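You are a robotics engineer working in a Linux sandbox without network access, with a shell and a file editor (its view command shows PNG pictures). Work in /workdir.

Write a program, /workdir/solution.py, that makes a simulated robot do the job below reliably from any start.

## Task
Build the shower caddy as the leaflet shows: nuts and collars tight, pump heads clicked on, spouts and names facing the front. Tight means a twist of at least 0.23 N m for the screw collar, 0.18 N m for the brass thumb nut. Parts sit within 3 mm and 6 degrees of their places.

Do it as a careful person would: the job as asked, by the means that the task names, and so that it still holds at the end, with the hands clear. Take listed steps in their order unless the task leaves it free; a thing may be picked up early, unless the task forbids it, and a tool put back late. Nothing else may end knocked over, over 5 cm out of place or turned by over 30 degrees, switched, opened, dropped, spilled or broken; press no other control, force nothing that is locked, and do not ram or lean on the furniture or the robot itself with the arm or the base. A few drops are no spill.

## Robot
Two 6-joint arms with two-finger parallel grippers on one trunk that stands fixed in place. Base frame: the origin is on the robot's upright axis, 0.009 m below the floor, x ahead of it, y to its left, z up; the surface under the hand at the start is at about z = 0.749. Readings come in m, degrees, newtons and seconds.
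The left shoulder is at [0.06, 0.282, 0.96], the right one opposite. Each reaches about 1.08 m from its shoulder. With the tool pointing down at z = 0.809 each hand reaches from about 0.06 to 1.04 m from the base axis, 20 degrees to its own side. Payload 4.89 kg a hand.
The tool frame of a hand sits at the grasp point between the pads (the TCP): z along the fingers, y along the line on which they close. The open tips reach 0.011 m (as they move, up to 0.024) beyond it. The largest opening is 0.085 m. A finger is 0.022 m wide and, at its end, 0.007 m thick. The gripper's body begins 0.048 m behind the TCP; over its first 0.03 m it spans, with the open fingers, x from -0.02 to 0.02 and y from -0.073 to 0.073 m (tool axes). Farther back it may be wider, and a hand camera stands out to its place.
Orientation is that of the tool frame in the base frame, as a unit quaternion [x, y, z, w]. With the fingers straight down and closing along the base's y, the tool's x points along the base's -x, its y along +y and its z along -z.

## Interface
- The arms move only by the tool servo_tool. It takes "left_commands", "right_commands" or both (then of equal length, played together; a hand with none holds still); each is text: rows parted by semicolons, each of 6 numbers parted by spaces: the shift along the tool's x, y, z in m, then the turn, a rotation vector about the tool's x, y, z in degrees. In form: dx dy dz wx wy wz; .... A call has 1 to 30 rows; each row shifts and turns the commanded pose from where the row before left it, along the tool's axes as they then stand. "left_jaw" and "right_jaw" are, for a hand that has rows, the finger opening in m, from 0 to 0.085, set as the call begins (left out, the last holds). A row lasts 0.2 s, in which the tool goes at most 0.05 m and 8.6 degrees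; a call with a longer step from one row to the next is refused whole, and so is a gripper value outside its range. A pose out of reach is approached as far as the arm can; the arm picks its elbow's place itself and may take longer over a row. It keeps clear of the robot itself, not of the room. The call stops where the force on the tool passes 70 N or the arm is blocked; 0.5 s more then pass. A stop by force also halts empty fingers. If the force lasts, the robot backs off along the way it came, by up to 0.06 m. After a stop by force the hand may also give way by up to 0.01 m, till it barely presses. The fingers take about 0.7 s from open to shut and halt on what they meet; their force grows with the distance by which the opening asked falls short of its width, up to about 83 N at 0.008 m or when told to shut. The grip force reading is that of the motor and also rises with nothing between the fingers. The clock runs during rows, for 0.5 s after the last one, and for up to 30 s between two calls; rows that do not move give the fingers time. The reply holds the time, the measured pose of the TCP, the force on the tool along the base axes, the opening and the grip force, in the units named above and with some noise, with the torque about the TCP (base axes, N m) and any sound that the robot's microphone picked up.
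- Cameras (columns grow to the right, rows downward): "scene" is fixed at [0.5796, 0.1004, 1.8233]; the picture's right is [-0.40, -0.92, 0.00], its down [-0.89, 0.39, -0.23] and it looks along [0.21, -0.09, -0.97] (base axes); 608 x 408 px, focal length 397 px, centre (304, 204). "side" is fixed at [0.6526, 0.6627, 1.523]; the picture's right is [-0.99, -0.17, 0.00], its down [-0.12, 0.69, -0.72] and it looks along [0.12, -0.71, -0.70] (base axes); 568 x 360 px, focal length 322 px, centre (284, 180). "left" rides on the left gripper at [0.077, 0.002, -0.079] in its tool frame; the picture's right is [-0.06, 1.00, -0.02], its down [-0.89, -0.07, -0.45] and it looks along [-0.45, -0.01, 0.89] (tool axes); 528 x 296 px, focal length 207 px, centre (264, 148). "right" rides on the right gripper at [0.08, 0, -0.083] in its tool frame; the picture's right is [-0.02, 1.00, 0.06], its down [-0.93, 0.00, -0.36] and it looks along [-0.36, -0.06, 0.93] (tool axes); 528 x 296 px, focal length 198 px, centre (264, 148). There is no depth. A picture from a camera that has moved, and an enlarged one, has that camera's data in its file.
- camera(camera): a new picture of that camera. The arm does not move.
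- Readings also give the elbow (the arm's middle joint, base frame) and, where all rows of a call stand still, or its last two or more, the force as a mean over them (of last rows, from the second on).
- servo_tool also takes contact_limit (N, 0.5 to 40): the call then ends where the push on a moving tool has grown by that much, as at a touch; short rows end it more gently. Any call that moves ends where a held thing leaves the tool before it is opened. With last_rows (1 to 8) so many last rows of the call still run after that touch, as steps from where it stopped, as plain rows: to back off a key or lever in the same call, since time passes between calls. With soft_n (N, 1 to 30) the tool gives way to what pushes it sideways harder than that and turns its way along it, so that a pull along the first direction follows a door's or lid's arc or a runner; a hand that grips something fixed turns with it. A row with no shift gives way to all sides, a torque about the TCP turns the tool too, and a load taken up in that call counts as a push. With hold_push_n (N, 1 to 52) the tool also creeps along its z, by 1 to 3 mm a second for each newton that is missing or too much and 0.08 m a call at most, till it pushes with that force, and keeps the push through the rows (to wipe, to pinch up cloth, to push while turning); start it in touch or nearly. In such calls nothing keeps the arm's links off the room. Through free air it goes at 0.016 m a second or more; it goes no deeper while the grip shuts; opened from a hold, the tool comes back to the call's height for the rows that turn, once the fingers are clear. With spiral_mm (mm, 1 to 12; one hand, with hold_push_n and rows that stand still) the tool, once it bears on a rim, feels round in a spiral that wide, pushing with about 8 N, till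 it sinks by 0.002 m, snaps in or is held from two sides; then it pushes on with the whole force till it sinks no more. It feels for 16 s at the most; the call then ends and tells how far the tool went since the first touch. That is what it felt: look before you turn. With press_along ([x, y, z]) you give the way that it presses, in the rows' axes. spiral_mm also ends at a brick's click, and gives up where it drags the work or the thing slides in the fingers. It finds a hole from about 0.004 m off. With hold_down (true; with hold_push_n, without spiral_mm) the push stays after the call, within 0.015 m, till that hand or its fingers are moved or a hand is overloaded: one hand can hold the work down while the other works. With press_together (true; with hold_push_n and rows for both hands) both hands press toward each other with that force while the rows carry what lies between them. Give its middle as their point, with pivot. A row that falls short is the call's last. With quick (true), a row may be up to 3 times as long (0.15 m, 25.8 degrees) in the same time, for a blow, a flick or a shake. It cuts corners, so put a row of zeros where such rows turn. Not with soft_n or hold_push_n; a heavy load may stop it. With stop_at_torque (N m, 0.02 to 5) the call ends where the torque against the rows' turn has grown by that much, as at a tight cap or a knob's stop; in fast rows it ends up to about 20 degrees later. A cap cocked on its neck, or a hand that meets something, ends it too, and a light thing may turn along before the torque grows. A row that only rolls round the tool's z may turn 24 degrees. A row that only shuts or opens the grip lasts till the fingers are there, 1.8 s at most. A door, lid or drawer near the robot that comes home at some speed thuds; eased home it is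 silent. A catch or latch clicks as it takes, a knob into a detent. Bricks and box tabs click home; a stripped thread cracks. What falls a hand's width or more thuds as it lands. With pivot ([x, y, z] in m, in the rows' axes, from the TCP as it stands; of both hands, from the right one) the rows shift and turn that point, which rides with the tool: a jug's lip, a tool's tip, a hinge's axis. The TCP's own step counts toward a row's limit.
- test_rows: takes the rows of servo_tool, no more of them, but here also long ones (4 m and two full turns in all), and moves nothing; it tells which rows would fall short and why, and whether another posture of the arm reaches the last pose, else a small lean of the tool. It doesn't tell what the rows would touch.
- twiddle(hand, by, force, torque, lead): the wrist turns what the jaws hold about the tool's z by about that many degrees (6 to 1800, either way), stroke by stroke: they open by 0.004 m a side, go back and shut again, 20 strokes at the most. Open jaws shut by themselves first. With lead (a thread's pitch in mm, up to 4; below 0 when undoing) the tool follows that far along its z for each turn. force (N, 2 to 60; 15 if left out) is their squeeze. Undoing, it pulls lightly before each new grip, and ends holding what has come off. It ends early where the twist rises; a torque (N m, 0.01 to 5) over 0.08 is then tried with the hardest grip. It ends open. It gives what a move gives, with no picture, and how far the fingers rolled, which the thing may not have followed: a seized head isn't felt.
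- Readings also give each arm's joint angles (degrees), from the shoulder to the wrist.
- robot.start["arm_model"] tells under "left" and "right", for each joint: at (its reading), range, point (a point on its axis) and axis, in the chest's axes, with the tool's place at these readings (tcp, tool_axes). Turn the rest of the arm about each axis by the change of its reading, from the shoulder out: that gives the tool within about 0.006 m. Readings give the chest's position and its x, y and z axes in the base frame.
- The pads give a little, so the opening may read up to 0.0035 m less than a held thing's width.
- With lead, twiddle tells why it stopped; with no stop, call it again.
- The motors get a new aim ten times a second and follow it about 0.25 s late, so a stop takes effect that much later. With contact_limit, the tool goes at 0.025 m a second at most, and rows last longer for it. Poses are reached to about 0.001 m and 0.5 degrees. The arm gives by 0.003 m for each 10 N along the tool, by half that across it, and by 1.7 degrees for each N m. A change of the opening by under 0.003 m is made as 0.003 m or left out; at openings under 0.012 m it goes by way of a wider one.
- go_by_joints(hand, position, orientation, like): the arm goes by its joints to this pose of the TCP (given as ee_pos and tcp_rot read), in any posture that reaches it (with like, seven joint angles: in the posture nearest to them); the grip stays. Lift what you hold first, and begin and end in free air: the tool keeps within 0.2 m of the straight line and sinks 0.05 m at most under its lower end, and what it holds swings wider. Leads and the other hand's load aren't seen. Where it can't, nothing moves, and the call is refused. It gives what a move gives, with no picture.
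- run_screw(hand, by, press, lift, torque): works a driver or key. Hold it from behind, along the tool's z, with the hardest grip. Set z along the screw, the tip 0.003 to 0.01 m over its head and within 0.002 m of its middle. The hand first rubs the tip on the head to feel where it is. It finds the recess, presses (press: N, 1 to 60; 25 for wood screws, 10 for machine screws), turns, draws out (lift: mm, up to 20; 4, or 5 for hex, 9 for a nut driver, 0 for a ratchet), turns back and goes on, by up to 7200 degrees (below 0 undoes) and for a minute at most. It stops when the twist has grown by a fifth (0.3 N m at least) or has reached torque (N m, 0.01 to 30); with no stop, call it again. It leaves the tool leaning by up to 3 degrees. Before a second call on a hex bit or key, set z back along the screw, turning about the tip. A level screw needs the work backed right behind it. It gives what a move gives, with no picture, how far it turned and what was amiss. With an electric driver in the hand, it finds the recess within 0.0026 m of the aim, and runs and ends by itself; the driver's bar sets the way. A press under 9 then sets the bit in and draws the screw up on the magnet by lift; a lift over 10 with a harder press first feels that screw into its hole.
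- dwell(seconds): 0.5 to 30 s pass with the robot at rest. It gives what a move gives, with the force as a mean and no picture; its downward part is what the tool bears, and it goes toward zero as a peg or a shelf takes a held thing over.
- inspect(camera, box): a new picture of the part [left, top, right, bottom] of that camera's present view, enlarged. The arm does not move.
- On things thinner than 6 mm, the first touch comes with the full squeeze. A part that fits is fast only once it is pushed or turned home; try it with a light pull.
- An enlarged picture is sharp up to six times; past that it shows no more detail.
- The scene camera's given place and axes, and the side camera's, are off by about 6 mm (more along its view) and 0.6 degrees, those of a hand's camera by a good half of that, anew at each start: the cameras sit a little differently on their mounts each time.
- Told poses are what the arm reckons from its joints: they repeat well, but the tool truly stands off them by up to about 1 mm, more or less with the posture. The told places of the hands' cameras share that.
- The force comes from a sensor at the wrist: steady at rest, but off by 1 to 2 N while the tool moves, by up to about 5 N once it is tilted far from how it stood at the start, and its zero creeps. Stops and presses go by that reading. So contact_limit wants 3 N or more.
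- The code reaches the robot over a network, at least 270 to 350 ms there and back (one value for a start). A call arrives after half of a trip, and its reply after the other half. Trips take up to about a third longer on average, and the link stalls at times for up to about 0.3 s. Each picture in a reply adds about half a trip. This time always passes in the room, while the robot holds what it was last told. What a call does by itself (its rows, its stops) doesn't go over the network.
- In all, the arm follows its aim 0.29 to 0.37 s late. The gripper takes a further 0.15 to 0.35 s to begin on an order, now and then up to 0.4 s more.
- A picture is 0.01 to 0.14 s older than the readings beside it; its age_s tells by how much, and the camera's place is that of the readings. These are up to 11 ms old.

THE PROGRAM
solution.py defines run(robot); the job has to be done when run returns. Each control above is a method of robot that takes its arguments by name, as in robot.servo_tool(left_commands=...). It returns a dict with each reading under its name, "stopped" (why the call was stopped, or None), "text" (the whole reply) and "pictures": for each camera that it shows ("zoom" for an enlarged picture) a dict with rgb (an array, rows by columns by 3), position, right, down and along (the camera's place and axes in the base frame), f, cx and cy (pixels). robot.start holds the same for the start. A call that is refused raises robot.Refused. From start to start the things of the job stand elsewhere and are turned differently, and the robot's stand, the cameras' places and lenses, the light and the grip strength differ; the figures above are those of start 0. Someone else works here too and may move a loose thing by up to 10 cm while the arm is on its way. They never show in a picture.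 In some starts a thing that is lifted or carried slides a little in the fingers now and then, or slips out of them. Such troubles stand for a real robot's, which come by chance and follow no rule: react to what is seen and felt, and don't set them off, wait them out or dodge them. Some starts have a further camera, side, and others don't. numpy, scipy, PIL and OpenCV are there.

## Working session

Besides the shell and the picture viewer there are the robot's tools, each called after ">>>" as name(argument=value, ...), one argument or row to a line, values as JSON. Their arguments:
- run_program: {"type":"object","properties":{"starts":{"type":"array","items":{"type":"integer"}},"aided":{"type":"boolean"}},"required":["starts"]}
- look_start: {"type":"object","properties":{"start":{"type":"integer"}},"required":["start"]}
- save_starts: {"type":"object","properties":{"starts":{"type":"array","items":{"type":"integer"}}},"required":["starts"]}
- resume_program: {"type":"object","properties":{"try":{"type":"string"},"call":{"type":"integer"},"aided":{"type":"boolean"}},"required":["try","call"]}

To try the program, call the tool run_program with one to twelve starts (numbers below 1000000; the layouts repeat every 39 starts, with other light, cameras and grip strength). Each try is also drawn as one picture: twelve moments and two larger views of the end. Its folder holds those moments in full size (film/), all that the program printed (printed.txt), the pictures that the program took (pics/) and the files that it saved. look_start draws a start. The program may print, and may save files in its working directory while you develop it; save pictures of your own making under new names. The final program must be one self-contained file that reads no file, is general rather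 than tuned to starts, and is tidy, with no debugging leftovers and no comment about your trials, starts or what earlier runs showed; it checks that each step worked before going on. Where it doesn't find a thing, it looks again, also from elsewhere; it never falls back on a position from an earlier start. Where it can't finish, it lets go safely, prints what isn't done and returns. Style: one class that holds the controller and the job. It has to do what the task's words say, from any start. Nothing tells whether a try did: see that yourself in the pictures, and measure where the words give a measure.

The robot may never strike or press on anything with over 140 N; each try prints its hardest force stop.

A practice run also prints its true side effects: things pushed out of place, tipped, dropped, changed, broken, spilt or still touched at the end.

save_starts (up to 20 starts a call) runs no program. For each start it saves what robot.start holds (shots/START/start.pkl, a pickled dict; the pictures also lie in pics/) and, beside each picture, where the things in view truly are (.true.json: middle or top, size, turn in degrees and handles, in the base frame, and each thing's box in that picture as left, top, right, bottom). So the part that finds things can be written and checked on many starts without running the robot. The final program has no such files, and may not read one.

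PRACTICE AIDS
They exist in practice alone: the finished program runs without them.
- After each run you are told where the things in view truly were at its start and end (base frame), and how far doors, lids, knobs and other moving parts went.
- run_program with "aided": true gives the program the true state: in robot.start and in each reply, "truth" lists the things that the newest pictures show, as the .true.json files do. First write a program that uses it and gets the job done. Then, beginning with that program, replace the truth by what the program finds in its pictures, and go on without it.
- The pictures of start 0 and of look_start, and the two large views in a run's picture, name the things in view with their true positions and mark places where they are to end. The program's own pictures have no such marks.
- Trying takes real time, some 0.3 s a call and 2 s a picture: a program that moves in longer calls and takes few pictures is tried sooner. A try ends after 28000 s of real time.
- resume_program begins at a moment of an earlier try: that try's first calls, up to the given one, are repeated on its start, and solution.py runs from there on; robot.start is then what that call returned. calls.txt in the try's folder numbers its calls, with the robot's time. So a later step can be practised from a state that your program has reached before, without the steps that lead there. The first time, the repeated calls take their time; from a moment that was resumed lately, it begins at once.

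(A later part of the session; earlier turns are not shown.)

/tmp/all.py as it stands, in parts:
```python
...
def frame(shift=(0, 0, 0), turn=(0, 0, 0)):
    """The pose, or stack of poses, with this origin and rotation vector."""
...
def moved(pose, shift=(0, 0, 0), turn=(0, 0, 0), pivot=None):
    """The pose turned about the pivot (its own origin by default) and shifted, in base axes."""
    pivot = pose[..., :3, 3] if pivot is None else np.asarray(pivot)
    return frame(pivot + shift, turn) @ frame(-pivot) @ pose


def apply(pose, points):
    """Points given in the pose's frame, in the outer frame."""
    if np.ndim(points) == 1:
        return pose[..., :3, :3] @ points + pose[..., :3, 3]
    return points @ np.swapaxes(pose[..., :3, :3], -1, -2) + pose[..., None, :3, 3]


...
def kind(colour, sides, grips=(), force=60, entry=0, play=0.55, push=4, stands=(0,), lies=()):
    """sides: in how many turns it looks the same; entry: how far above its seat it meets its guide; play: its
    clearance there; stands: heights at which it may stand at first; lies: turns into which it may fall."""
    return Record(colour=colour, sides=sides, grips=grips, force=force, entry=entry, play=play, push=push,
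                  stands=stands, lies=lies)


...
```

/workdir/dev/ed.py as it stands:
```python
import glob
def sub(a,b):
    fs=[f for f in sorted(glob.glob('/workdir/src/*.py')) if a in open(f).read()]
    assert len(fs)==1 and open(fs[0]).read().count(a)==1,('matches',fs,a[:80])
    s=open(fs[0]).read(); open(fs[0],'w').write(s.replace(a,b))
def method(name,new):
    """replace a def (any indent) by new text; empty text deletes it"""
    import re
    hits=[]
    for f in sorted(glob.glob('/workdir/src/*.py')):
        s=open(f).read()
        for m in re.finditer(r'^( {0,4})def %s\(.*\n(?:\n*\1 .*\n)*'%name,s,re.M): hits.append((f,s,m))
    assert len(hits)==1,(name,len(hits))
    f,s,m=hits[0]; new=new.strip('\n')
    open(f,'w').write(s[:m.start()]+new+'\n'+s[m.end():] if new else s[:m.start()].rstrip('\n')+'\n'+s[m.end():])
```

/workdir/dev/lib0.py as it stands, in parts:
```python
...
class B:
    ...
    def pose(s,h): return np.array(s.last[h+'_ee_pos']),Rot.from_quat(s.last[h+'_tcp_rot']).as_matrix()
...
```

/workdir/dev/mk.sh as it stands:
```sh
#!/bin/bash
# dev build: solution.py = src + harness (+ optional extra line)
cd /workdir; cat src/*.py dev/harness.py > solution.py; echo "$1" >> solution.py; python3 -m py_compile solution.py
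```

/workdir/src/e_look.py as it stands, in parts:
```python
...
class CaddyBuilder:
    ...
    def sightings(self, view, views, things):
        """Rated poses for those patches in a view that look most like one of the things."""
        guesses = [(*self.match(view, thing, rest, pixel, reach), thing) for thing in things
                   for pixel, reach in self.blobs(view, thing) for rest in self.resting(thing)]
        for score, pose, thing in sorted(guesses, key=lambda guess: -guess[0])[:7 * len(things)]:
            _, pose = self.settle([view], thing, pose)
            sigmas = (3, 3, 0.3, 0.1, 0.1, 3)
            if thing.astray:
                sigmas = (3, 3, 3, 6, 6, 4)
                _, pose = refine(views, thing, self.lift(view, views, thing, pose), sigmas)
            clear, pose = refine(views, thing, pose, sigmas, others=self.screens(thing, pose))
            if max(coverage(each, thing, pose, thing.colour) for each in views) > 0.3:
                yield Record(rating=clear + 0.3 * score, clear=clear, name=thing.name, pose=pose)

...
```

```bash
cd /workdir/dev && timeout 560 python3 sim.py /tmp/c7.pkl /tmp/c1[1-4].pkl /tmp/c1.pkl /tmp/c2.pkl /tmp/c4.pkl /tmp/c5.pkl
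```

```text
7 t621 cpu8 (903,39,-109) bas:l-15(10) (868,0,-95) tra:r-5(7) bot:l-15(8) bot:l-20(10) bot:l-25(14) pla:r-30(21) nut:l-10(5) ~l-10/170 nut:r-5(3) ~r0/300 pum:r-30(18) pum:r-25(13) pum:r-15(9) col:l-15(12) ~l-15/140 col:l-20(14) ~r-30/140 col:l-25(17) ~r-10/150 hea:l-15(8) hea:l-20(10) hea:r-25(13) nam:r0(30) nam:r-15(8) nam:r45(70) nam:r-20(19) nam:r0(30) nam:r-30(24)
11 t511 cpu7 (908,122,-79) bas:l-10(5) (884,40,-83) tra:l-5(5) bot:l-10(5) bot:l-20(10) bot:l-35(18) pla:l-30(22) nut:l-5(3) ~l0/300 nut:r-15(10) ~r-25/130 pum:l-40(21) pum:r-35(18) pum:r-25(15) col:l-10(11) ~l-10/150 col:l-20(14) ~l-20/120 col:l-30(19) ~r-35/130 hea:l-15(8) hea:l-20(10) hea:r-25(13) nam:r-15(8) !!no hand can bring the name to its seat nam:r-15(17)
12 t470 cpu7 (889,-194,87) bas:r0(16) (868,-180,-97) tra:r0(4) bot:l-40(20) bot:r-20(12) bot:r-40(20) pla:r-5(8) nut:r-15(8) ~r-25/140 nut:r0(0) ~r0/300 pum:r-15(9) pum:r-10(7) pum:r-5(4) col:r-15(12) ~r-10/150 col:r-10(9) ~r0/300 col:r0(5) ~r0/300 hea:r-15(8) hea:r-10(7) hea:r-5(3) nam:r-15(12) !!no hand can bring the name to its seat !!no hand can bring the name to its seat
13 t559 cpu8 (851,48,-78) bas:l0(1) (804,20,-90) tra:r0(2) bot:l-25(13) bot:l-5(3) bot:l-25(13) pla:l-5(5) nut:l0(0) ~l0/300 nut:r0(0) ~r0/300 pum:r-20(10) pum:r-15(8) pum:r-5(5) col:l0(4) ~l0/300 col:l-5(7) ~l0/300 col:l-10(10) ~r0/300 hea:l0(1) hea:l-5(3) hea:r-5(3) nam:l-20(14) nam:r0(12) nam:r-20(19) nam:r-20(19)
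14 t552 cpu7 (904,24,-105) (904,24,-105) tra:r-20(13) bot:l-20(11) bot:l-25(13) bot:l-25(15) pla:r-35(26) nut:l-20(10) ~l-35/130 nut:r-10(5) ~r0/300 pum:l-40(22) pum:r-35(18) pum:r-20(12) col:l-25(17) ~l-25/110 col:l-25(17) ~l-25/100 col:r-20(14) ~r-30/140 hea:l-25(13) hea:l-25(13) hea:l-30(21) nam:r-25(20) !!no hand can bring the name to its seat nam:r0(13) nam:r-15(12)
1 t538 cpu8 (853,-27,-79) (853,-27,-79) tra:r0(3) bot:l-10(5) bot:l-20(11) bot:l-40(21) pla:l-25(17) nut:l0(1) ~l0/300 nut:r-10(5) ~r0/300 pum:r-25(13) pum:r-20(11) pum:r-15(8) col:l-10(9) ~l0/300 col:l-20(14) ~r-20/150 col:r-25(19) ~r-10/160 hea:l-10(5) hea:l-20(12) hea:r-10(7) nam:r0(7) nam:r-15(8) nam:r-20(35) nam:r-20(19)
2 t515 cpu7 (846,14,-81) (846,14,-81) tra:l0(2) bot:l-10(5) bot:l-15(8) bot:l-25(13) pla:l-20(13) nut:l0(0) ~l0/300 nut:r-10(5) ~r0/300 pum:r-25(15) pum:r-20(12) pum:r-20(11) col:l-5(7) ~l0/300 col:l-15(12) ~l-15/150 col:l-20(16) ~r-10/150 hea:l-5(4) hea:l-15(8) hea:l25(20) nam:r35(31) nam:r-25(22) nam:r5(10) nam:r-20(19)
4 t514 cpu7 (883,-84,-91) bas:r-5(4) (852,-80,-83) tra:r0(3) bot:l-15(8) bot:l-30(15) bot:l-35(24) pla:r0(15) nut:l-10(5) ~l0/300 nut:r-5(3) ~r0/300 pum:r-20(10) pum:r-15(8) pum:r-10(6) col:r-15(12) ~r-15/140 col:r-10(9) ~r0/300 col:r-5(7) ~r0/300 hea:r-15(8) hea:r-10(5) hea:r-5(18) nam:r-15(8) nam:r-20(19) nam:r-20(19)
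5 t552 cpu7 (888,151,-93) bas:l-5(3) (860,120,-79) tra:l0(2) bot:l0(0) bot:l-5(4) bot:l-15(10) pla:l-10(9) nut:l0(0) ~l0/300 nut:r-20(11) ~r-35/130 pum:l-45(23) pum:r-40(20) pum:r-30(17) col:l0(4) ~l0/300 col:l-10(10) ~l0/300 col:l-15(13) ~l-20/130 hea:l-5(3) hea:l-10(10) hea:l-20(15) nam:r-10(42) nam:r-15(17) nam:r-15(24)
```

```bash
cd /workdir/dev && diff <(sed -n '/def stopover/,/no hand can bring/p' src_019/f_move.py) <(sed -n '/def stopover/,/no hand can bring/p' ../src/f_move.py); sed -n '/def resting/,/^$/p' src_019/e_look.py; cat top.py; python3 top.py /tmp/c11.pkl /tmp/c12.pkl /tmp/c14.pkl /tmp/c7.pkl
```

```text
2,5c2
<         """A pose on the table in which a thing can be put down and taken anew, and the plan that gets it there."""
<         spots = np.mgrid[620:900:20, -500:501:20, :1].reshape(3, -1).T + self.table * Z
<         around = np.vstack([ring(0, 0, 0, 0, 0, r, 5) for r in np.linspace(0, thing.radius + 25, 5)])
<         spots = spots[self.free(charts[10], frame(spots), around)]
---
>         """A pose in which a thing can be put down to be taken anew, and the plan that gets it there."""
7,144c4,8
<         for target in ((700, 0), (720, thing.pose[1, 3] / 2), (720, thing.pose[1, 3])) if len(spots) else ():
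<             spot = spots[length(spots[:, :2] - target).argmin()]
<             turns = np.arange(0, 360 / thing.kind.sides, 30)
<             poses += list(frame(spot) @ about(Z, turns) @ frame(-thing.middle * (1, 1, 0)))
<         ways = []
<         for pose in poses:
<             there = self.options(thing, pose, charts, self.APPROACH)
<             first, second = pair(picks, there), pair(there, places)
<             if first and second:
<                 ways.append((first.cost + second.cost - 40 * self.racked(thing, pose), pose, first))
<         return min(ways, key=lambda way: way[0], default=(0, None, None))[1:]
< 
<     # ------------------------------------------------------------ taking and placing
< 
<     def hover(self, hand, home, opening, thing, reach):
<         """Brings the open hand to a pose over a thing and measures the thing on arriving. Returns the last picture."""
<         poses = self.vantages(hand, reachable(hand, home), opening)
<         self.travel(hand, poses[0], opening)
<         views = self.look_from(hand, poses, self.visible(thing), reach + 3)
<         self.fit(views, thing, reach)
<         return views[0]
< 
<     def reach_for(self, thing, plan):
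<         home = moved(thing.pose @ plan.pick.pose, np.clip(thing.radius, 40, 135) * Z)
<         return self.hover(plan.hand, home, plan.pick.width + self.APPROACH, thing, 14)
< 
<     def take(self, thing, plan):
<         """Grips the thing that the hand hovers over."""
<         hand, width = plan.hand, plan.pick.width
<         goal = self.off_table(thing.pose @ plan.pick.pose, width)
<         above = moved(goal, (self.tool(hand)[2, 3] - goal[2, 3]) * Z)
<         self.lead(hand, straight(self.tool(hand), reachable(hand, above))
<                   + eased(reachable(hand, above), moved(goal, 20 * Z)))
<         if self.feel(hand, goal, 6, 4) and self.tool(hand)[2, 3] > goal[2, 3] + 2.5:
<             raise RuntimeError(f"the fingers met something beside the {thing.name}")
<         asked = width - np.clip(thing.kind.force / self.strength + 0.5, 4, 12)
<         self.jaws(hand, asked)
<         if not -4.5 < self.gap(hand) - width < 2.5 or self.gap(hand) < 1.5:
<             raise RuntimeError(f"the {thing.name} is not between the fingers")
<         self.strength = self.reading[f"{hand}_gripper_force"] / np.clip(self.gap(hand) - asked, 3, 8)
<         offset = inverse(self.tool(hand)) @ thing.pose
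<         nominal = inverse(plan.pick.pose)
<         offset = moved(inverse(plan.place.pose), apply(offset - nominal, plan.pick.point) * (1, 0, 1))
<         self.held = Record(thing=thing, hand=hand, offset=offset, point=plan.place.point, width=width,
<                            origin=self.tool(hand) @ offset)
< 
<     def carry(self, pose):
<         self.travel(self.held.hand, pose @ inverse(self.held.offset))
<         self.held.thing.pose = self.in_hand()
< 
<     def in_hand(self):
<         return self.tool(self.held.hand) @ self.held.offset
< 
<     def check_grip(self, view):
<         """Measures how the held thing sits in the fingers."""
<         held, thing, tool = self.held, self.held.thing, self.tool(self.held.hand)
<         give = min(self.gap(held.hand) / held.width, 1) if thing.name == "bottle" else 1
<         squash = tool @ np.diag([1, give, 1, 1]) @ inverse(tool)
<         pose, closing = squash @ self.in_hand(), tool[:3, 1]
<         axes = np.array([np.cross(closing, pose[:3, 2]), closing, pose[:3, 2]]).T
<         pivot = apply(pose, held.point)
<         clear, found = refine([view], thing, pose, (0.7, 0.4, 0.3, 0.2, 0.7, 1), axes, pivot)
<         if clear < 0.7:
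<             swung = moved(pose, turn=np.outer(np.arange(-12, 13, 2), closing), pivot=pivot)
<             _, guess = sweep(view, thing, swung, 8, axes[:, 0], view.blockers)
<             slid = refine([view], thing, guess, (1, 1, 1, 0.3, 2, 3), axes, pivot)
<             clear, found = slid if slid[0] > max(clear + 0.08, 0.5) else (clear, found)
<         if clear > 0.3:
<             held.offset = inverse(squash @ tool) @ found
<         elif coverage(view, thing, pose, thing.colour) < 0.3:
<             raise RuntimeError(f"the {thing.name} has left the fingers")
< 
<     def put_down(self, pose):
<         """Stands the held thing on the table, or back in its rack."""
<         hand, thing = self.held.hand, self.held.thing
<         entry = thing.kind.entry * self.scale if pose[2, 3] > self.table + 3 else 0
<         self.carry(moved(pose, (entry + 10) * Z))
<         self.check_grip(self.close_up(hand, apply(self.in_hand(), thing.corners), 8))
<         self.steer(hand, moved(pose, (entry + 4) * Z) @ inverse(self.held.offset))
<         self.feel(hand, moved(pose, -1.5 * Z) @ inverse(self.held.offset), 3)
<         thing.pose = pose
<         self.let_go(hand, 40)
< 
<     def line_up(self, step):
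<         """Carries the held thing over its seat and measures both there."""
<         hand, thing, host = self.held.hand, self.held.thing, self.host(step)
<         entry = thing.kind.entry * self.scale
<         above = moved(self.seat(step), (entry + 10) * Z)
<         poses = self.vantages(hand, above @ inverse(self.held.offset), self.gap(hand))
<         self.travel(hand, poses[0])
<         mouth = apply(moved(above, -32 * Z), thing.corners * (1, 1, 0))
<         views = self.look_from(hand, poses, np.vstack([mouth, apply(above, thing.corners)]), 14)
<         self.check_grip(views[0])
<         for view in views:
<             view.blockers.append((thing.shape, view.tool @ self.held.offset))
<         if within(views[0], project(views[0], mouth)).any():
<             self.fit(views, host, 6)
< 
<     def lower(self, hand, goal, kind):
<         """Lowers the held thing until it is borne, not just rubbed. Returns whether it is in its seat then."""
<         target, push = moved(goal, -Z), kind.push
<         for _ in range(5):
<             before = self.tool(hand)[2, 3]
<             self.feel(hand, target, push, 2 if kind.entry < 50 else 4)
<             above = self.tool(hand)[2, 3] - goal[2, 3]
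<             if above < min(1.3 + kind.entry / 2, 5):
<                 return True
<             if push > kind.push and before - self.tool(hand)[2, 3] < 1.5:
<                 break
<             target, push = moved(self.tool(hand), -(above + 1) * Z), kind.push + 4
<         return False
< 
<     def seek(self, seat):
<         """Lowers the held thing into a seat. Where it catches, it is lifted and tried at the likeliest spot left.
< 
<         A spot is two shifts and the shift of the thing's ends by a turn, each in units of its play.
<         """
<         hand, thing, kind = self.held.hand, self.held.thing, self.held.thing.kind
<         goal, turns = seat @ inverse(self.held.offset), 2.4 * (kind.sides < ROUND and thing.name != "head")
<         units = kind.play * np.array([1, 1, np.degrees(1 / thing.corners[:, 0].max())])
<         spots = np.moveaxis(np.mgrid[-4:4.1:0.4, -4:4.1:0.4, -turns:turns + 0.1:0.4], 0, -1)
<         chance = np.exp(-0.5 * length(spots / (1.5, 1.5, 1.0)) ** 2)
<         self.steer(hand, moved(goal, (kind.entry * self.scale + 3) * Z))
<         aim = goal
<         for _ in range(10):
<             if self.lower(hand, aim, kind):
<                 return True
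<             dx, dy, dz = (self.in_hand() - seat)[:3, 3]
<             tried = (dx, dy, turn_between(goal, self.tool(hand))[2] * (turns > 0)) / units
<             chance *= 1 - 0.9 * np.exp(-length(spots - tried) ** 4)
<             dx, dy, turn = units * spots.reshape(-1, 3)[ndimage.gaussian_filter(chance, 1.3).argmax()]
<             aim = moved(goal, (dx, dy, 0), turn * Z, seat[:3, 3])
<             self.lead(hand, [moved(self.tool(hand), 2 * Z), moved(aim, (dz + 2) * Z)])
<         return False
< 
<     def insert(self, step):
<         """Sets the held thing into its seat, lets go and looks whether it is there."""
<         hand, thing = self.held.hand, self.held.thing
---
>         for rest in (rest for rest in self.resting(thing) if apply(rest, thing.corners)[:, 2].min() < self.table + 1):
>             turns = np.arange(0, 360 / (thing.kind.sides if abs(rest[2, 2]) > 0.99 else 1), 30)
>             for y in (0, thing.pose[1, 3]) if not 0.2 < abs(rest[2, 2]) < 0.99 else ():
>                 poses += list(frame(self.clearing(thing, (700, y))) @ about(Z, turns) @ rest)
>         stops = [(pose, self.options(thing, pose, charts, self.APPROACH)) for pose in poses]
146,298c10,16
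<             self.line_up(step)
<             if self.seek(self.seat(step)):
<                 break
<         else:
<             raise RuntimeError(f"the {thing.name} does not go in")
<         thing.pose, thing.seat = self.seat(step), step
<         if thing.name == "head" and self.press(hand):
<             self.fasten(thing)
<         self.let_go(hand, 40)
<         self.confirm(hand, thing)
< 
<     def host(self, step):
<         """The thing that guides a step's part into its seat."""
<         place = apply(self.base.pose, self.scale * step.place)
<         return min((thing for thing in self.known(step.host) if thing.seat or thing is self.base),
<                    key=lambda thing: length(thing.pose[:2, 3] - place[:2]))
< 
<     def seat(self, step):
<         """The pose in which a step's part is let go."""
<         pose, host = self.base.pose @ frame(self.scale * step.place), self.host(step)
<         if host is not self.base:
<             pose[:3, 3] = apply(host.pose, self.scale * (step.place - host.seat.place))
<         return pose
< 
<     def confirm(self, hand, thing):
<         """Checks by sight that a thing sits where it is meant to."""
<         meant = thing.pose
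<         self.locate(hand, thing, 5)
<         off = apply(thing.pose, thing.middle) - apply(meant, thing.middle)
<         turn = turn_between(meant, thing.pose) * (1, 1, thing.kind.sides < ROUND)
<         if length(off * (1, 1, 0.6)) > 3 or length(turn) > 5:
<             raise RuntimeError(f"the {thing.name} sits askew")
< 
<     # ------------------------------------------------------------ screwing and pressing
< 
<     def fast_pose(self, thing):
<         """Where a seated thing is once it is screwed or pressed home."""
<         return moved(self.seat(thing.seat), -thing.seat.sink * self.scale * Z)
< 
<     def fasten(self, thing):
<         thing.pose, thing.fast = self.fast_pose(thing), True
< 
<     def stroke_plan(self, thing):
<         """The hand, and the tool poses 10 degrees apart, of the handiest clockwise stroke round a thing."""
<         charts, turns, choices = self.charts(thing), about(Z, -10 * np.arange(72)), []
<         for grasp in self.grasps[thing.name]:
<             for hand in HANDS if grasp.closing == 0 and grasp.hold is thing.kind.grips[0] else ():
<                 tools = turns @ grasp.pose
<                 placed = self.fast_pose(thing) @ tools
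<                 costs = strain(hand, placed, grasp.width + self.RELEASE, charts, 30)
<                 runs, count = ndimage.label(np.isfinite(costs))
<                 choices += [(np.mean(costs[runs == run]) + grasp.cost + 900 / np.sum(runs == run), hand, grasp,
<                              tools[runs == run][:31]) for run in range(1, count + 1) if np.sum(runs == run) > 3]
<         if not choices:
<             raise RuntimeError(f"no hand can turn the {thing.name}")
<         return min(choices, key=lambda choice: choice[0])[1:]
< 
<     def swing(self, hand, axis, angle, pace, sink=0.0):
<         """Poses that take a hand clockwise round an upright axis."""
<         shares = np.linspace(0, 1, int(abs(angle) / pace) + 2)[:, None]
<         return list(moved(self.tool(hand), -sink * shares * Z, -angle * shares * Z, axis)[1:])
< 
<     def tighten(self, hand, axis, jaw, torque, angle):
<         """Grips anew and turns bit by bit, by the angle at most. Returns whether the twist has passed the torque."""
<         self.play({hand: [STILL] * 3}, self.gap(hand) + self.RELEASE)
<         slack, twists = self.twist(hand), [0.0]
<         self.jaws(hand, jaw)
<         for count in range(int(angle / 3)):
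<             self.lead(hand, self.swing(hand, axis, 3, 2))
<             twists.append(self.twist(hand) - slack)
<             if min(twists[-2:]) > torque + 0.07 or (twists[-1] > torque + 0.22 and twists[-2] > 0.1):
<                 return True
<             if count > 3 and max(twists) < 0.05:
<                 break
<         return False
< 
<     def screw(self, thing):
<         """Runs a nut or collar down its thread stroke by stroke and tightens it."""
<         step = thing.seat
<         hand, grasp, arc = self.stroke_plan(thing)
<         opening, span, pitch = grasp.width + self.RELEASE, 10 * (len(arc) - 1), step.pitch / 360
<         facing = heading(self.base.pose) * Z
<         self.hover(hand, frame(thing.pose[:3, 3] + 30 * Z, facing) @ arc[0], opening, thing, 5)
<         axis = thing.pose[:3, 3]
<         first, depth = frame(axis, facing) @ arc[0], axis[2] - self.fast_pose(thing)[2, 3]
< 
<         def swung():
<             return (heading(first @ inverse(self.tool(hand))) + 20) % 360 - 20
< 
<         sunk, squeeze, firmness, tight = 0.0, np.clip(25 / self.strength, 3.5, 8), 26, False
<         self.steer(hand, moved(first, 12 * Z))
<         self.feel(hand, first, 8, 4)
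<         for _ in range(int(1.7 * step.sink / pitch / span) + 3):
<             stroke = moved(np.array(self.swing(hand, axis, span, 8.4 if grasp.tilt else 23, pitch * span)), -Z)
<             snug = self.lead(hand, [self.tool(hand)] * 2 + list(stroke), jaw=grasp.width - squeeze,
<                              stop_at_torque=0.12 + 0.006 * abs(grasp.tilt))
<             squeeze = np.clip(squeeze * firmness / max(self.reading[f"{hand}_gripper_force"], 10), 3, 9)
<             if snug and span - swung() > 30:
<                 before = swung()
<                 tight = self.tighten(hand, axis, grasp.width - squeeze, step.torque, min(span - before, 45))
<                 firmness *= 1.3 if swung() - before > 25 else 1
<             if tight or firmness > 60:
<                 break
<             sunk = min(sunk + pitch * swung(), depth)
<             back = [self.tool(hand)] * 2 + self.swing(hand, axis, -swung(), 14 if grasp.tilt else 25)
<             self.lead(hand, back + [moved(first, -sunk * Z)], jaw=opening, quick=True)
<         self.let_go(hand, 30)
<         thing.pose = moved(thing.pose, -(depth if tight else sunk) * Z)
<         self.locate(hand, thing, 5)
<         self.follow_caddy(hand, axis)
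<         if not tight or thing.pose[2, 3] > self.fast_pose(thing)[2, 3] + 2.8:
<             raise RuntimeError(f"the {thing.name} does not get tight")
<         self.fasten(thing)
< 
<     def follow_caddy(self, hand, pivot):
<         """Looks from higher up whether the caddy has turned along."""
<         landmark = self.landmark()
<         above = frame(apply(landmark.pose, landmark.middle) * (1, 1, 0) + (0, 0, self.table + 260))
<         self.travel(hand, reachable(hand, above @ about(Y, -10) @ DOWN))
<         self.find_caddy([self.close_up(hand, self.visible(landmark), 40)], pivot)
< 
<     def press(self, hand):
<         """Presses straight down until something snaps, then eases off. Returns whether it snapped."""
<         start, rest, snapped = self.tool(hand), self.force(hand)[2], False
<         for _ in range(14):
<             load, drift = self.force(hand)[2] - rest, (self.tool(hand) - start)[:3, 3]
<             if snapped or load > 57 or drift[2] < -20:
<                 break
<             shift = -drift * (1, 1, 0) - np.clip(0.3 * (60 - load), 3.5, 9) * Z
<             self.lead(hand, straight(self.tool(hand), moved(self.tool(hand), shift), 4))
<             snapped = "snap" in self.reading["text"]
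<         for _ in range(6):
<             load = self.force(hand)[2] - rest
<             if load > 4:
<                 self.lead(hand, straight(self.tool(hand), moved(self.tool(hand), 0.42 * load * Z), 8))
<         return snapped
< 
<     def click_on(self, thing):
<         """Presses a head that stands on its stem down with the shut fingertips."""
<         top = Record(name="head top", kind=HEAD_TOP, shape=thing.shape)
<         choices = self.options(top, moved(thing.pose, -20 * Z), self.charts(thing, *self.known("pump")), 0)
<         plan = pair(choices, choices)
<         if not plan:
<             raise RuntimeError("no hand can press the head")
<         self.hover(plan.hand, moved(thing.pose @ plan.pick.pose, 25 * Z), 0, thing, 5)
<         self.steer(plan.hand, moved(thing.pose @ plan.pick.pose, 6 * Z))
<         self.feel(plan.hand, moved(thing.pose @ plan.pick.pose, -6 * Z), 4)
<         snapped = self.press(plan.hand)
<         self.steer(plan.hand, moved(self.tool(plan.hand), 30 * Z))
<         if not snapped:
<             raise RuntimeError("the head does not click on")
<         self.fasten(thing)
<         self.confirm(plan.hand, thing)
---
>             legs = [(pose, pair(picks, there), pair(there, places)) for pose, there in stops]
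>             ways = [(first.cost + second.cost - 40 * self.racked(thing, pose) - 50 * pose[2, 2], pose, first)
>                     for pose, first, second in legs if first and second]
>             if ways:
>                 return min(ways, key=lambda way: way[0])[1:]
>             places = {key: way for _, there in stops if pair(there, places) for key, way in there.items()}
>         raise RuntimeError(f"no hand can bring the {thing.name} to its seat")
    def resting(self, thing, fallen):
        """The ways in which a thing may rest on the table, with its middle over the origin."""
        poses = [frame((self.table + level * self.scale) * Z) for level in thing.kind.stands[:1 + fallen]]
        for turn in thing.kind.lies if fallen else ():
            lowest = apply(frame(turn=turn), thing.corners)[:, 2].min()
            poses.append(frame((self.table - lowest) * Z, turn))
        return [moved(pose, -apply(pose, thing.middle) * (1, 1, 0)) for pose in poses]

# top view of relief maps: top.py file.pkl...
from sim import *
def topview(c,txt=''):
    ch=relief(c.floor,c.things)-c.table; im=cv2.applyColorMap((np.sqrt(np.clip(ch+2,0,170)/170)*255).astype('u1'),cv2.COLORMAP_TURBO)[560:40:-1,1060:140:-1].copy()
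    for t in c.things:
        i,j=cells(apply(t.pose,t.middle)); cv2.putText(im,t.name[:3],(1060-int(j)-12,560-int(i)-14),0,.45,(255,255,255),1)
    for x in range(500,1200,100): cv2.putText(im,str(x),(0,560-int((x-400)/1.5)),0,.45,(255,255,255),1)
    cv2.putText(im,txt,(60,20),0,.7,(255,255,255),2); return im
if __name__=='__main__': mont([topview(load(f),re.findall(r'\d+',f)[1]) for f in sys.argv[1:]],min(2,len(sys.argv)-1),'../view/a.png',1)Traceback (most recent call last):
  File "/workdir/dev/top.py", line 9, in <module>
    if __name__=='__main__': mont([topview(load(f),re.findall(r'\d+',f)[1]) for f in sys.argv[1:]],min(2,len(sys.argv)-1),'../view/a.png',1)
                                                   ~~~~~~~~~~~~~~~~~~~~^^^
IndexError: list index out of range
```

```bash
cd /workdir/dev && cat > p7.py <<'EOF'
from ed import *
method('resting','''
    def resting(self, thing, astray=False):
        """The ways in which a thing may rest on the table, with its middle over the origin."""
        poses = [frame((self.table + level * self.scale) * Z) for level in thing.kind.stands[:1 + astray]]
        for turn in thing.kind.lies if astray else ():
            lowest = apply(frame(turn=turn), thing.corners)[:, 2].min()
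            poses.append(frame((self.table - lowest) * Z, turn))
        return [moved(pose, -apply(pose, thing.middle) * (1, 1, 0)) for pose in poses]
''')
sub("for rest in self.resting(thing)]","for rest in self.resting(thing, thing.astray)]")
sub('''        for rest in (rest for rest in self.resting(thing) if apply(rest, thing.corners)[:, 2].min() < self.table + 1):
            turns = np.arange(0, 360 / (thing.kind.sides if abs(rest[2, 2]) > 0.99 else 1), 30)
            for y in (0, thing.pose[1, 3]) if not 0.2 < abs(rest[2, 2]) < 0.99 else ():
                poses''','''        for rest in self.resting(thing, True):
            steady = apply(rest, thing.corners)[:, 2].min() < self.table + 1 and not 0.2 < abs(rest[2, 2]) < 0.99
            turns = np.arange(0, 360 / (thing.kind.sides if abs(rest[2, 2]) > 0.99 else 1), 30)
            for y in (0, thing.pose[1, 3]) if steady else ():
                poses''')
EOF
python3 p7.py; sed -i "s/re.findall(r'\\\\d+',f)\[1\]/re.findall(r'\\\\d+',f)[-1]/" top.py; python3 sim.py /tmp/c1[124].pkl | sed 's/tra:.*hea:[^ ]* //'; python3 top.py /tmp/c11.pkl /tmp/c12.pkl; ./mk.sh "STEPS=[]"
```

```text
11 t570 cpu9 (908,122,-79) bas:l-10(5) (884,40,-83) nam:r-15(8) nam:r-5(13) nam:l-15(18) nam:r-15(17)
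12 t561 cpu10 (889,-194,87) bas:r0(16) (868,-180,-97) nam:r-15(12) nam:r-5(9) nam:r-20(21) nam:r-5(5) nam:r-20(21)
14 t611 cpu10 (904,24,-105) (904,24,-105) nam:r-25(20) nam:r0(6) nam:l-20(20) nam:r0(13) nam:r-20(19)
```

View /workdir/view/a.png

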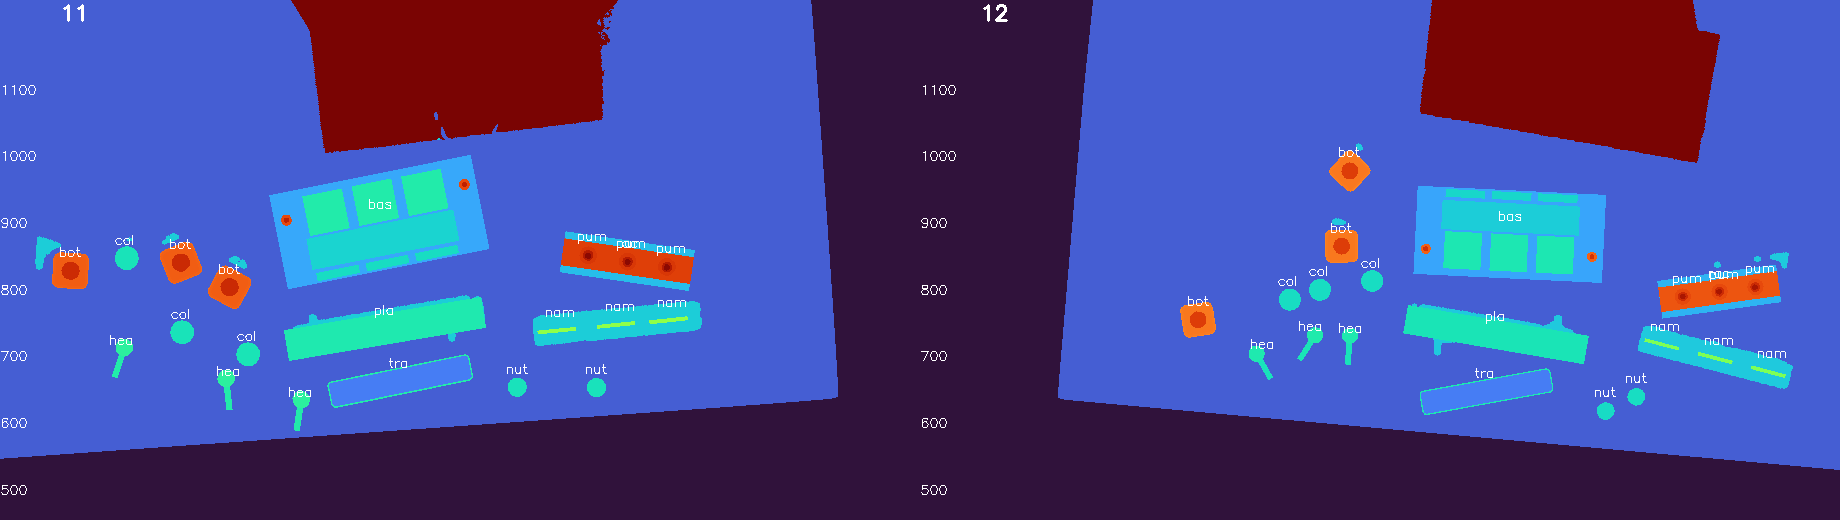

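>>> run_program(
  starts=[21,23,25,33,10,30,8,9],
)

```text
start 21: the program ran to its end; ended at 119 s after 63 calls; force stops 0; side effects: none; picture: runs/020_start21/film.png
truly, at the start (base frame, m): caddy base middle [1.005, 0.1, 0.792], turned 92.0 degrees; green caddy bottle middle [0.654, 0.506, 0.789], turned 180.0 degrees; dip tube pump middle [0.923, -0.13, 0.806], turned 120.0 degrees; green name plate middle [0.858, -0.323, 0.75], turned -81.0 degrees; orange caddy bottle middle [0.84, 0.517, 0.789], turned 69.0 degrees; dip tube pump middle [0.938, -0.179, 0.806], turned -74.0 degrees; orange name plate middle [0.835, -0.171, 0.75], turned 99.0 degrees; pink caddy bottle middle [0.958, 0.448, 0.789], turned 57.0 degrees; dip tube pump middle [0.952, -0.228, 0.806], turned 172.0 degrees; pink name plate middle [0.846, -0.247, 0.75], turned 99.0 degrees; lock plate middle [0.808, 0.004, 0.746], turned 91.0 degrees; white drip tray middle [0.704, 0.111, 0.74], turned 90.0 degrees; screw collar middle [0.868, 0.341, 0.739], turned -112.0 degrees; pump head middle [0.777, 0.239, 0.741], turned -90.0 degrees; screw collar middle [0.779, 0.362, 0.739], turned -111.0 degrees; pump head middle [0.923, 0.397, 0.741], turned -147.0 degrees
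truly, at the end (base frame, m): caddy base middle [0.96, 0.084, 0.792], turned 91.0 degrees; green caddy bottle middle [0.654, 0.506, 0.789], turned 180.0 degrees; dip tube pump middle [0.923, -0.13, 0.806], turned 120.0 degrees; green name plate middle [0.858, -0.323, 0.75], turned -81.0 degrees; orange caddy bottle middle [0.84, 0.517, 0.789], turned 69.0 degrees; dip tube pump middle [0.938, -0.179, 0.806], turned -74.0 degrees; orange name plate middle [0.835, -0.171, 0.75], turned 99.0 degrees; pink caddy bottle middle [0.958, 0.448, 0.789], turned 57.0 degrees; dip tube pump middle [0.952, -0.228, 0.806], turned 172.0 degrees; pink name plate middle [0.846, -0.247, 0.75], turned 99.0 degrees; lock plate middle [0.808, 0.004, 0.746], turned 91.0 degrees; white drip tray middle [0.704, 0.111, 0.74], turned 90.0 degrees; screw collar middle [0.868, 0.341, 0.739], turned -112.0 degrees; pump head middle [0.777, 0.239, 0.741], turned -90.0 degrees; screw collar middle [0.779, 0.362, 0.739], turned -111.0 degrees; pump head middle [0.923, 0.397, 0.741], turned -147.0 degrees
The caddy is built.

start 23: the program ran to its end; ended at 93 s after 49 calls; force stops 0; side effects: none; picture: runs/020_start23/film.png
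truly, at the start (base frame, m): caddy base middle [0.968, -0.117, 0.81], turned -82.0 degrees; green caddy bottle middle [1.02, 0.426, 0.806], turned -66.0 degrees; dip tube pump middle [0.938, -0.338, 0.825], turned 168.0 degrees; green name plate middle [0.789, -0.29, 0.762], turned -89.0 degrees; orange caddy bottle middle [0.936, 0.301, 0.806], turned -139.0 degrees; dip tube pump middle [0.913, -0.39, 0.825], turned 1.0 degrees; orange name plate middle [0.793, -0.466, 0.762], turned -89.0 degrees; pink caddy bottle middle [0.969, 0.107, 0.806], turned 155.0 degrees; dip tube pump middle [0.888, -0.443, 0.825], turned -57.0 degrees; pink name plate middle [0.791, -0.378, 0.762], turned 91.0 degrees; lock plate middle [0.802, -0.088, 0.755], turned -91.0 degrees; white drip tray middle [0.728, -0.055, 0.75], turned -85.0 degrees; screw collar middle [0.85, 0.112, 0.748], turned -90.0 degrees; pump head middle [0.761, 0.134, 0.751], turned -98.0 degrees; screw collar middle [0.873, 0.166, 0.748], turned -103.0 degrees; pump head middle [0.759, 0.197, 0.751], turned -140.0 degrees
truly, at the end (base frame, m): caddy base middle [0.926, -0.119, 0.81], turned -90.0 degrees; green caddy bottle middle [1.02, 0.426, 0.806], turned -66.0 degrees; dip tube pump middle [0.938, -0.338, 0.825], turned 168.0 degrees; green name plate middle [0.789, -0.29, 0.762], turned -89.0 degrees; orange caddy bottle middle [0.936, 0.301, 0.806], turned -139.0 degrees; dip tube pump middle [0.913, -0.39, 0.825], turned 1.0 degrees; orange name plate middle [0.793, -0.466, 0.762], turned -89.0 degrees; pink caddy bottle middle [0.969, 0.107, 0.806], turned 155.0 degrees; dip tube pump middle [0.888, -0.443, 0.825], turned -57.0 degrees; pink name plate middle [0.791, -0.378, 0.762],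 turned 91.0 degrees; lock plate middle [0.802, -0.088, 0.755], turned -91.0 degrees; white drip tray middle [0.728, -0.055, 0.75], turned -85.0 degrees; screw collar middle [0.85, 0.112, 0.748], turned -90.0 degrees; pump head middle [0.761, 0.134, 0.751], turned -98.0 degrees; screw collar middle [0.873, 0.166, 0.748], turned -103.0 degrees; pump head middle [0.759, 0.197, 0.751], turned -140.0 degrees
The caddy is built.

start 25: the program ran to its end; ended at 95 s after 49 calls; force stops 0; side effects: none; picture: runs/020_start25/film.png
truly, at the start (base frame, m): caddy base middle [0.957, 0.161, 0.792], turned -92.0 degrees; green caddy bottle middle [0.864, 0.542, 0.789], turned 40.0 degrees; dip tube pump middle [0.926, -0.162, 0.806], turned -120.0 degrees; green name plate middle [0.799, -0.166, 0.751], turned -84.0 degrees; orange caddy bottle middle [0.879, 0.367, 0.789], turned -38.0 degrees; dip tube pump middle [0.911, -0.211, 0.806], turned -29.0 degrees; orange name plate middle [0.807, -0.242, 0.751], turned 95.0 degrees; pink caddy bottle middle [0.965, 0.348, 0.789], turned -171.0 degrees; dip tube pump middle [0.897, -0.26, 0.806], turned -39.0 degrees; pink name plate middle [0.815, -0.319, 0.751], turned -84.0 degrees; lock plate middle [0.81, 0.027, 0.748], turned 94.0 degrees; white drip tray middle [0.7, 0.106, 0.74], turned -84.0 degrees; screw collar middle [0.822, 0.247, 0.739], turned -97.0 degrees; pump head middle [0.753, 0.307, 0.741], turned -89.0 degrees; screw collar middle [0.741, -0.249, 0.739], turned -121.0 degrees; pump head middle [0.651, 0.37, 0.741], turned -92.0 degrees
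truly, at the end (base frame, m): caddy base middle [0.927, 0.042, 0.792], turned -86.0 degrees; green caddy bottle middle [0.864, 0.542, 0.789], turned 40.0 degrees; dip tube pump middle [0.926, -0.162, 0.806], turned -120.0 degrees; green name plate middle [0.799, -0.166, 0.751], turned -84.0 degrees; orange caddy bottle middle [0.879, 0.367, 0.789], turned -38.0 degrees; dip tube pump middle [0.911, -0.211, 0.806], turned -29.0 degrees; orange name plate middle [0.807, -0.242, 0.751], turned 95.0 degrees; pink caddy bottle middle [0.965, 0.348, 0.789], turned -171.0 degrees; dip tube pump middle [0.897, -0.26, 0.806], turned -39.0 degrees; pink name plate middle [0.815, -0.319, 0.751], turned -84.0 degrees; lock plate middle [0.81, 0.027, 0.748], turned 94.0 degrees; white drip tray middle [0.7, 0.106, 0.74], turned -84.0 degrees; screw collar middle [0.822, 0.247, 0.739], turned -97.0 degrees; pump head middle [0.753, 0.307, 0.741], turned -89.0 degrees; screw collar middle [0.741, -0.249, 0.739], turned -121.0 degrees; pump head middle [0.651, 0.37, 0.741], turned -92.0 degrees
The caddy is built.

start 33: the program ran to its end; ended at 58 s after 33 calls; force stops 0; side effects: none; picture: runs/020_start33/film.png
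truly, at the start (base frame, m): caddy base middle [0.952, -0.009, 0.795], turned -97.0 degrees; green caddy bottle middle [1.053, 0.269, 0.792], turned -64.0 degrees; dip tube pump middle [0.908, -0.232, 0.81], turned -132.0 degrees; green name plate middle [0.83, -0.296, 0.753], turned 100.0 degrees; orange caddy bottle middle [0.704, 0.432, 0.792], turned 135.0 degrees; dip tube pump middle [0.918, -0.283, 0.81], turned 129.0 degrees; orange name plate middle [0.84, -0.356, 0.753], turned -81.0 degrees; pink caddy bottle middle [0.96, 0.291, 0.792], turned 86.0 degrees; dip tube pump middle [0.928, -0.334, 0.81], turned -66.0 degrees; pink name plate middle [0.815, -0.202, 0.753], turned -81.0 degrees; lock plate middle [0.831, 0.013, 0.749], turned -87.0 degrees; white drip tray middle [0.741, -0.067, 0.743], turned -79.0 degrees; screw collar middle [0.731, 0.172, 0.741], turned -42.0 degrees; pump head middle [0.864, 0.395, 0.743], turned -164.0 degrees; screw collar middle [0.86, 0.293, 0.741], turned -98.0 degrees; pump head middle [0.928, 0.187, 0.743], turned -98.0 degrees
truly, at the end (base frame, m): caddy base middle [0.952, -0.009, 0.795], turned -97.0 degrees; green caddy bottle middle [1.053, 0.269, 0.792], turned -64.0 degrees; dip tube pump middle [0.908, -0.232, 0.81], turned -132.0 degrees; green name plate middle [0.83, -0.296, 0.753], turned 100.0 degrees; orange caddy bottle middle [0.704, 0.432, 0.792], turned 135.0 degrees; dip tube pump middle [0.918, -0.283, 0.81], turned 129.0 degrees; orange name plate middle [0.84, -0.356, 0.753], turned -81.0 degrees; pink caddy bottle middle [0.96, 0.291, 0.792], turned 86.0 degrees; dip tube pump middle [0.928, -0.334, 0.81], turned -66.0 degrees; pink name plate middle [0.815, -0.202, 0.753], turned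 -81.0 degrees; lock plate middle [0.831, 0.013, 0.749], turned -87.0 degrees; white drip tray middle [0.741, -0.067, 0.743], turned -79.0 degrees; screw collar middle [0.731, 0.172, 0.741], turned -42.0 degrees; pump head middle [0.864, 0.395, 0.743], turned -164.0 degrees; screw collar middle [0.86, 0.293, 0.741], turned -98.0 degrees; pump head middle [0.928, 0.187, 0.743], turned -98.0 degrees
The caddy is built.

start 10: the program ran to its end; ended at 92 s after 49 calls; force stops 0; side effects: none; picture: runs/020_start10/film.png
truly, at the start (base frame, m): caddy base middle [0.929, -0.2, 0.792], turned -90.0 degrees; green caddy bottle middle [0.938, 0.336, 0.789], turned 107.0 degrees; dip tube pump middle [0.873, -0.457, 0.806], turned -156.0 degrees; green name plate middle [0.748, -0.439, 0.75], turned -105.0 degrees; orange caddy bottle middle [0.774, 0.25, 0.789], turned 123.0 degrees; dip tube pump middle [0.844, -0.499, 0.806], turned 59.0 degrees; orange name plate middle [0.728, -0.514, 0.75], turned -104.0 degrees; pink caddy bottle middle [0.894, 0.081, 0.789], turned 44.0 degrees; dip tube pump middle [0.813, -0.54, 0.806], turned -133.0 degrees; pink name plate middle [0.707, -0.589, 0.75], turned 75.0 degrees; lock plate middle [0.699, -0.158, 0.747], turned -98.0 degrees; white drip tray middle [0.631, -0.105, 0.739], turned 86.0 degrees; screw collar middle [0.799, -0.039, 0.738], turned 108.0 degrees; pump head middle [0.698, 0.034, 0.74], turned -84.0 degrees; screw collar middle [0.818, 0.107, 0.738], turned -73.0 degrees; pump head middle [0.72, 0.101, 0.74], turned -87.0 degrees
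truly, at the end (base frame, m): caddy base middle [0.809, -0.22, 0.792], turned -98.0 degrees; green caddy bottle middle [0.938, 0.336, 0.789], turned 107.0 degrees; dip tube pump middle [0.873, -0.457, 0.806], turned -156.0 degrees; green name plate middle [0.748, -0.439, 0.75], turned -105.0 degrees; orange caddy bottle middle [0.774, 0.25, 0.789], turned 123.0 degrees; dip tube pump middle [0.844, -0.499, 0.806], turned 59.0 degrees; orange name plate middle [0.728, -0.514, 0.75], turned -104.0 degrees; pink caddy bottle middle [0.894, 0.081, 0.789], turned 44.0 degrees; dip tube pump middle [0.813, -0.54, 0.806], turned -133.0 degrees; pink name plate middle [0.707, -0.589, 0.75], turned 75.0 degrees; lock plate middle [0.699, -0.158, 0.747], turned -98.0 degrees; white drip tray middle [0.631, -0.105, 0.739], turned 86.0 degrees; screw collar middle [0.799, -0.039, 0.738], turned 108.0 degrees; pump head middle [0.698, 0.034, 0.74], turned -84.0 degrees; screw collar middle [0.818, 0.107, 0.738], turned -73.0 degrees; pump head middle [0.72, 0.101, 0.74], turned -87.0 degrees
The caddy is built.

start 30: the program ran to its end; ended at 91 s after 49 calls; force stops 0; side effects: none; picture: runs/020_start30/film.png
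truly, at the start (base frame, m): caddy base middle [0.928, -0.141, 0.797], turned -109.0 degrees; green caddy bottle middle [0.91, 0.184, 0.794], turned -28.0 degrees; dip tube pump middle [0.871, -0.337, 0.813], turned -164.0 degrees; green name plate middle [0.761, -0.547, 0.751], turned 84.0 degrees; orange caddy bottle middle [0.873, 0.279, 0.794], turned 107.0 degrees; dip tube pump middle [0.857, -0.392, 0.813], turned -127.0 degrees; orange name plate middle [0.78, -0.377, 0.751], turned 84.0 degrees; pink caddy bottle middle [1.06, 0.13, 0.794], turned 7.0 degrees; dip tube pump middle [0.843, -0.448, 0.813], turned -16.0 degrees; pink name plate middle [0.771, -0.462, 0.751], turned 84.0 degrees; lock plate middle [0.759, -0.148, 0.745], turned -108.0 degrees; white drip tray middle [0.67, -0.064, 0.74], turned 85.0 degrees; screw collar middle [0.861, 0.134, 0.738], turned -36.0 degrees; pump head middle [0.803, 0.067, 0.741], turned -50.0 degrees; screw collar middle [0.753, 0.154, 0.738], turned -61.0 degrees; pump head middle [0.877, 0.094, 0.741], turned 140.0 degrees
truly, at the end (base frame, m): caddy base middle [0.905, -0.124, 0.797], turned -109.0 degrees; green caddy bottle middle [0.91, 0.184, 0.794], turned -28.0 degrees; dip tube pump middle [0.871, -0.337, 0.813], turned -164.0 degrees; green name plate middle [0.761, -0.547, 0.751], turned 84.0 degrees; orange caddy bottle middle [0.873, 0.279, 0.794], turned 107.0 degrees; dip tube pump middle [0.857, -0.392, 0.813], turned -127.0 degrees; orange name plate middle [0.78, -0.377, 0.751], turned 84.0 degrees; pink caddy bottle middle [1.06, 0.13, 0.794], turned 7.0 degrees; dip tube pump middle [0.843, -0.448, 0.813], turned -16.0 degrees; pink name plate middle [0.771, -0.462, 0.751], turned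 84.0 degrees; lock plate middle [0.759, -0.148, 0.745], turned -108.0 degrees; white drip tray middle [0.67, -0.064, 0.74], turned 85.0 degrees; screw collar middle [0.861, 0.134, 0.738], turned -36.0 degrees; pump head middle [0.803, 0.067, 0.741], turned -50.0 degrees; screw collar middle [0.753, 0.154, 0.738], turned -61.0 degrees; pump head middle [0.877, 0.094, 0.741], turned 140.0 degrees
The caddy is built.

start 8: the program ran to its end; ended at 162 s after 97 calls; force stops 0; side effects: none; picture: runs/020_start8/film.png
truly, at the start (base frame, m): caddy base middle [0.921, -0.157, 0.811], turned -125.0 degrees; green caddy bottle middle [0.836, 0.308, 0.808], turned 167.0 degrees; dip tube pump middle [0.875, -0.428, 0.827], turned 30.0 degrees; green name plate middle [0.718, -0.453, 0.763], turned 92.0 degrees; orange caddy bottle middle [1.033, 0.053, 0.808], turned 109.0 degrees; dip tube pump middle [0.874, -0.487, 0.827], turned 107.0 degrees; orange name plate middle [0.721, -0.542, 0.763], turned -88.0 degrees; pink caddy bottle middle [1.005, 0.316, 0.808], turned 116.0 degrees; dip tube pump middle [0.874, -0.546, 0.827], turned -1.0 degrees; pink name plate middle [0.716, -0.364, 0.763], turned -88.0 degrees; lock plate middle [0.675, -0.119, 0.758], turned 94.0 degrees; white drip tray middle [0.746, -0.133, 0.752], turned 84.0 degrees; screw collar middle [0.804, 0.051, 0.75], turned -61.0 degrees; pump head middle [0.703, 0.081, 0.752], turned -89.0 degrees; screw collar middle [0.88, 0.147, 0.75], turned -78.0 degrees; pump head middle [0.824, 0.091, 0.752], turned -90.0 degrees
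truly, at the end (base frame, m): caddy base middle [0.882, -0.136, 0.811], turned -105.0 degrees; green caddy bottle middle [0.836, 0.308, 0.808], turned 167.0 degrees; dip tube pump middle [0.875, -0.428, 0.827], turned 30.0 degrees; green name plate middle [0.718, -0.453, 0.763], turned 92.0 degrees; orange caddy bottle middle [1.033, 0.053, 0.808], turned 109.0 degrees; dip tube pump middle [0.874, -0.487, 0.827], turned 107.0 degrees; orange name plate middle [0.721, -0.542, 0.763], turned -88.0 degrees; pink caddy bottle middle [1.005, 0.316, 0.808], turned 116.0 degrees; dip tube pump middle [0.874, -0.546, 0.827], turned -1.0 degrees; pink name plate middle [0.716, -0.364, 0.763], turned -88.0 degrees; lock plate middle [0.675, -0.119, 0.758], turned 94.0 degrees; white drip tray middle [0.746, -0.133, 0.752], turned 84.0 degrees; screw collar middle [0.804, 0.051, 0.75], turned -61.0 degrees; pump head middle [0.703, 0.081, 0.752], turned -89.0 degrees; screw collar middle [0.88, 0.147, 0.75], turned -78.0 degrees; pump head middle [0.824, 0.091, 0.752], turned -90.0 degrees
Mishap: the base is not where it should be
The caddy is built.

start 9: the program ran to its end; ended at 94 s after 49 calls; force stops 0; side effects: none; picture: runs/020_start9/film.png
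truly, at the start (base frame, m): caddy base middle [0.916, -0.026, 0.799], turned -87.0 degrees; green caddy bottle middle [0.979, 0.255, 0.796], turned 44.0 degrees; dip tube pump middle [0.894, -0.308, 0.814], turned 164.0 degrees; green name plate middle [0.713, -0.395, 0.754], turned 76.0 degrees; orange caddy bottle middle [0.816, 0.432, 0.796], turned -102.0 degrees; dip tube pump middle [0.861, -0.352, 0.814], turned 112.0 degrees; orange name plate middle [0.733, -0.314, 0.754], turned 76.0 degrees; pink caddy bottle middle [0.829, 0.193, 0.796], turned -112.0 degrees; dip tube pump middle [0.828, -0.396, 0.814], turned 160.0 degrees; pink name plate middle [0.753, -0.234, 0.754], turned 76.0 degrees; lock plate middle [0.736, -0.023, 0.749], turned 81.0 degrees; white drip tray middle [0.645, -0.082, 0.743], turned -82.0 degrees; screw collar middle [0.746, 0.164, 0.742], turned -102.0 degrees; pump head middle [0.681, 0.183, 0.744], turned -88.0 degrees; screw collar middle [0.647, -0.244, 0.742], turned -54.0 degrees; pump head middle [0.666, 0.252, 0.744], turned -109.0 degrees
truly, at the end (base frame, m): caddy base middle [0.872, -0.039, 0.799], turned -95.0 degrees; green caddy bottle middle [0.979, 0.255, 0.796], turned 44.0 degrees; dip tube pump middle [0.894, -0.308, 0.814], turned 164.0 degrees; green name plate middle [0.713, -0.395, 0.754], turned 76.0 degrees; orange caddy bottle middle [0.816, 0.432, 0.796], turned -102.0 degrees; dip tube pump middle [0.861, -0.352, 0.814], turned 112.0 degrees; orange name plate middle [0.733, -0.314, 0.754], turned 76.0 degrees; pink caddy bottle middle [0.829, 0.193, 0.796], turned -112.0 degrees; dip tube pump middle [0.828, -0.396, 0.814], turned 160.0 degrees; pink name plate middle [0.753, -0.234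, 0.754], turned 76.0 degrees; lock plate middle [0.736, -0.023, 0.749], turned 81.0 degrees; white drip tray middle [0.645, -0.082, 0.743], turned -82.0 degrees; screw collar middle [0.746, 0.164, 0.742], turned -102.0 degrees; pump head middle [0.681, 0.183, 0.744], turned -88.0 degrees; screw collar middle [0.647, -0.244, 0.742], turned -54.0 degrees; pump head middle [0.666, 0.252, 0.744], turned -109.0 degrees
The caddy is built.
```

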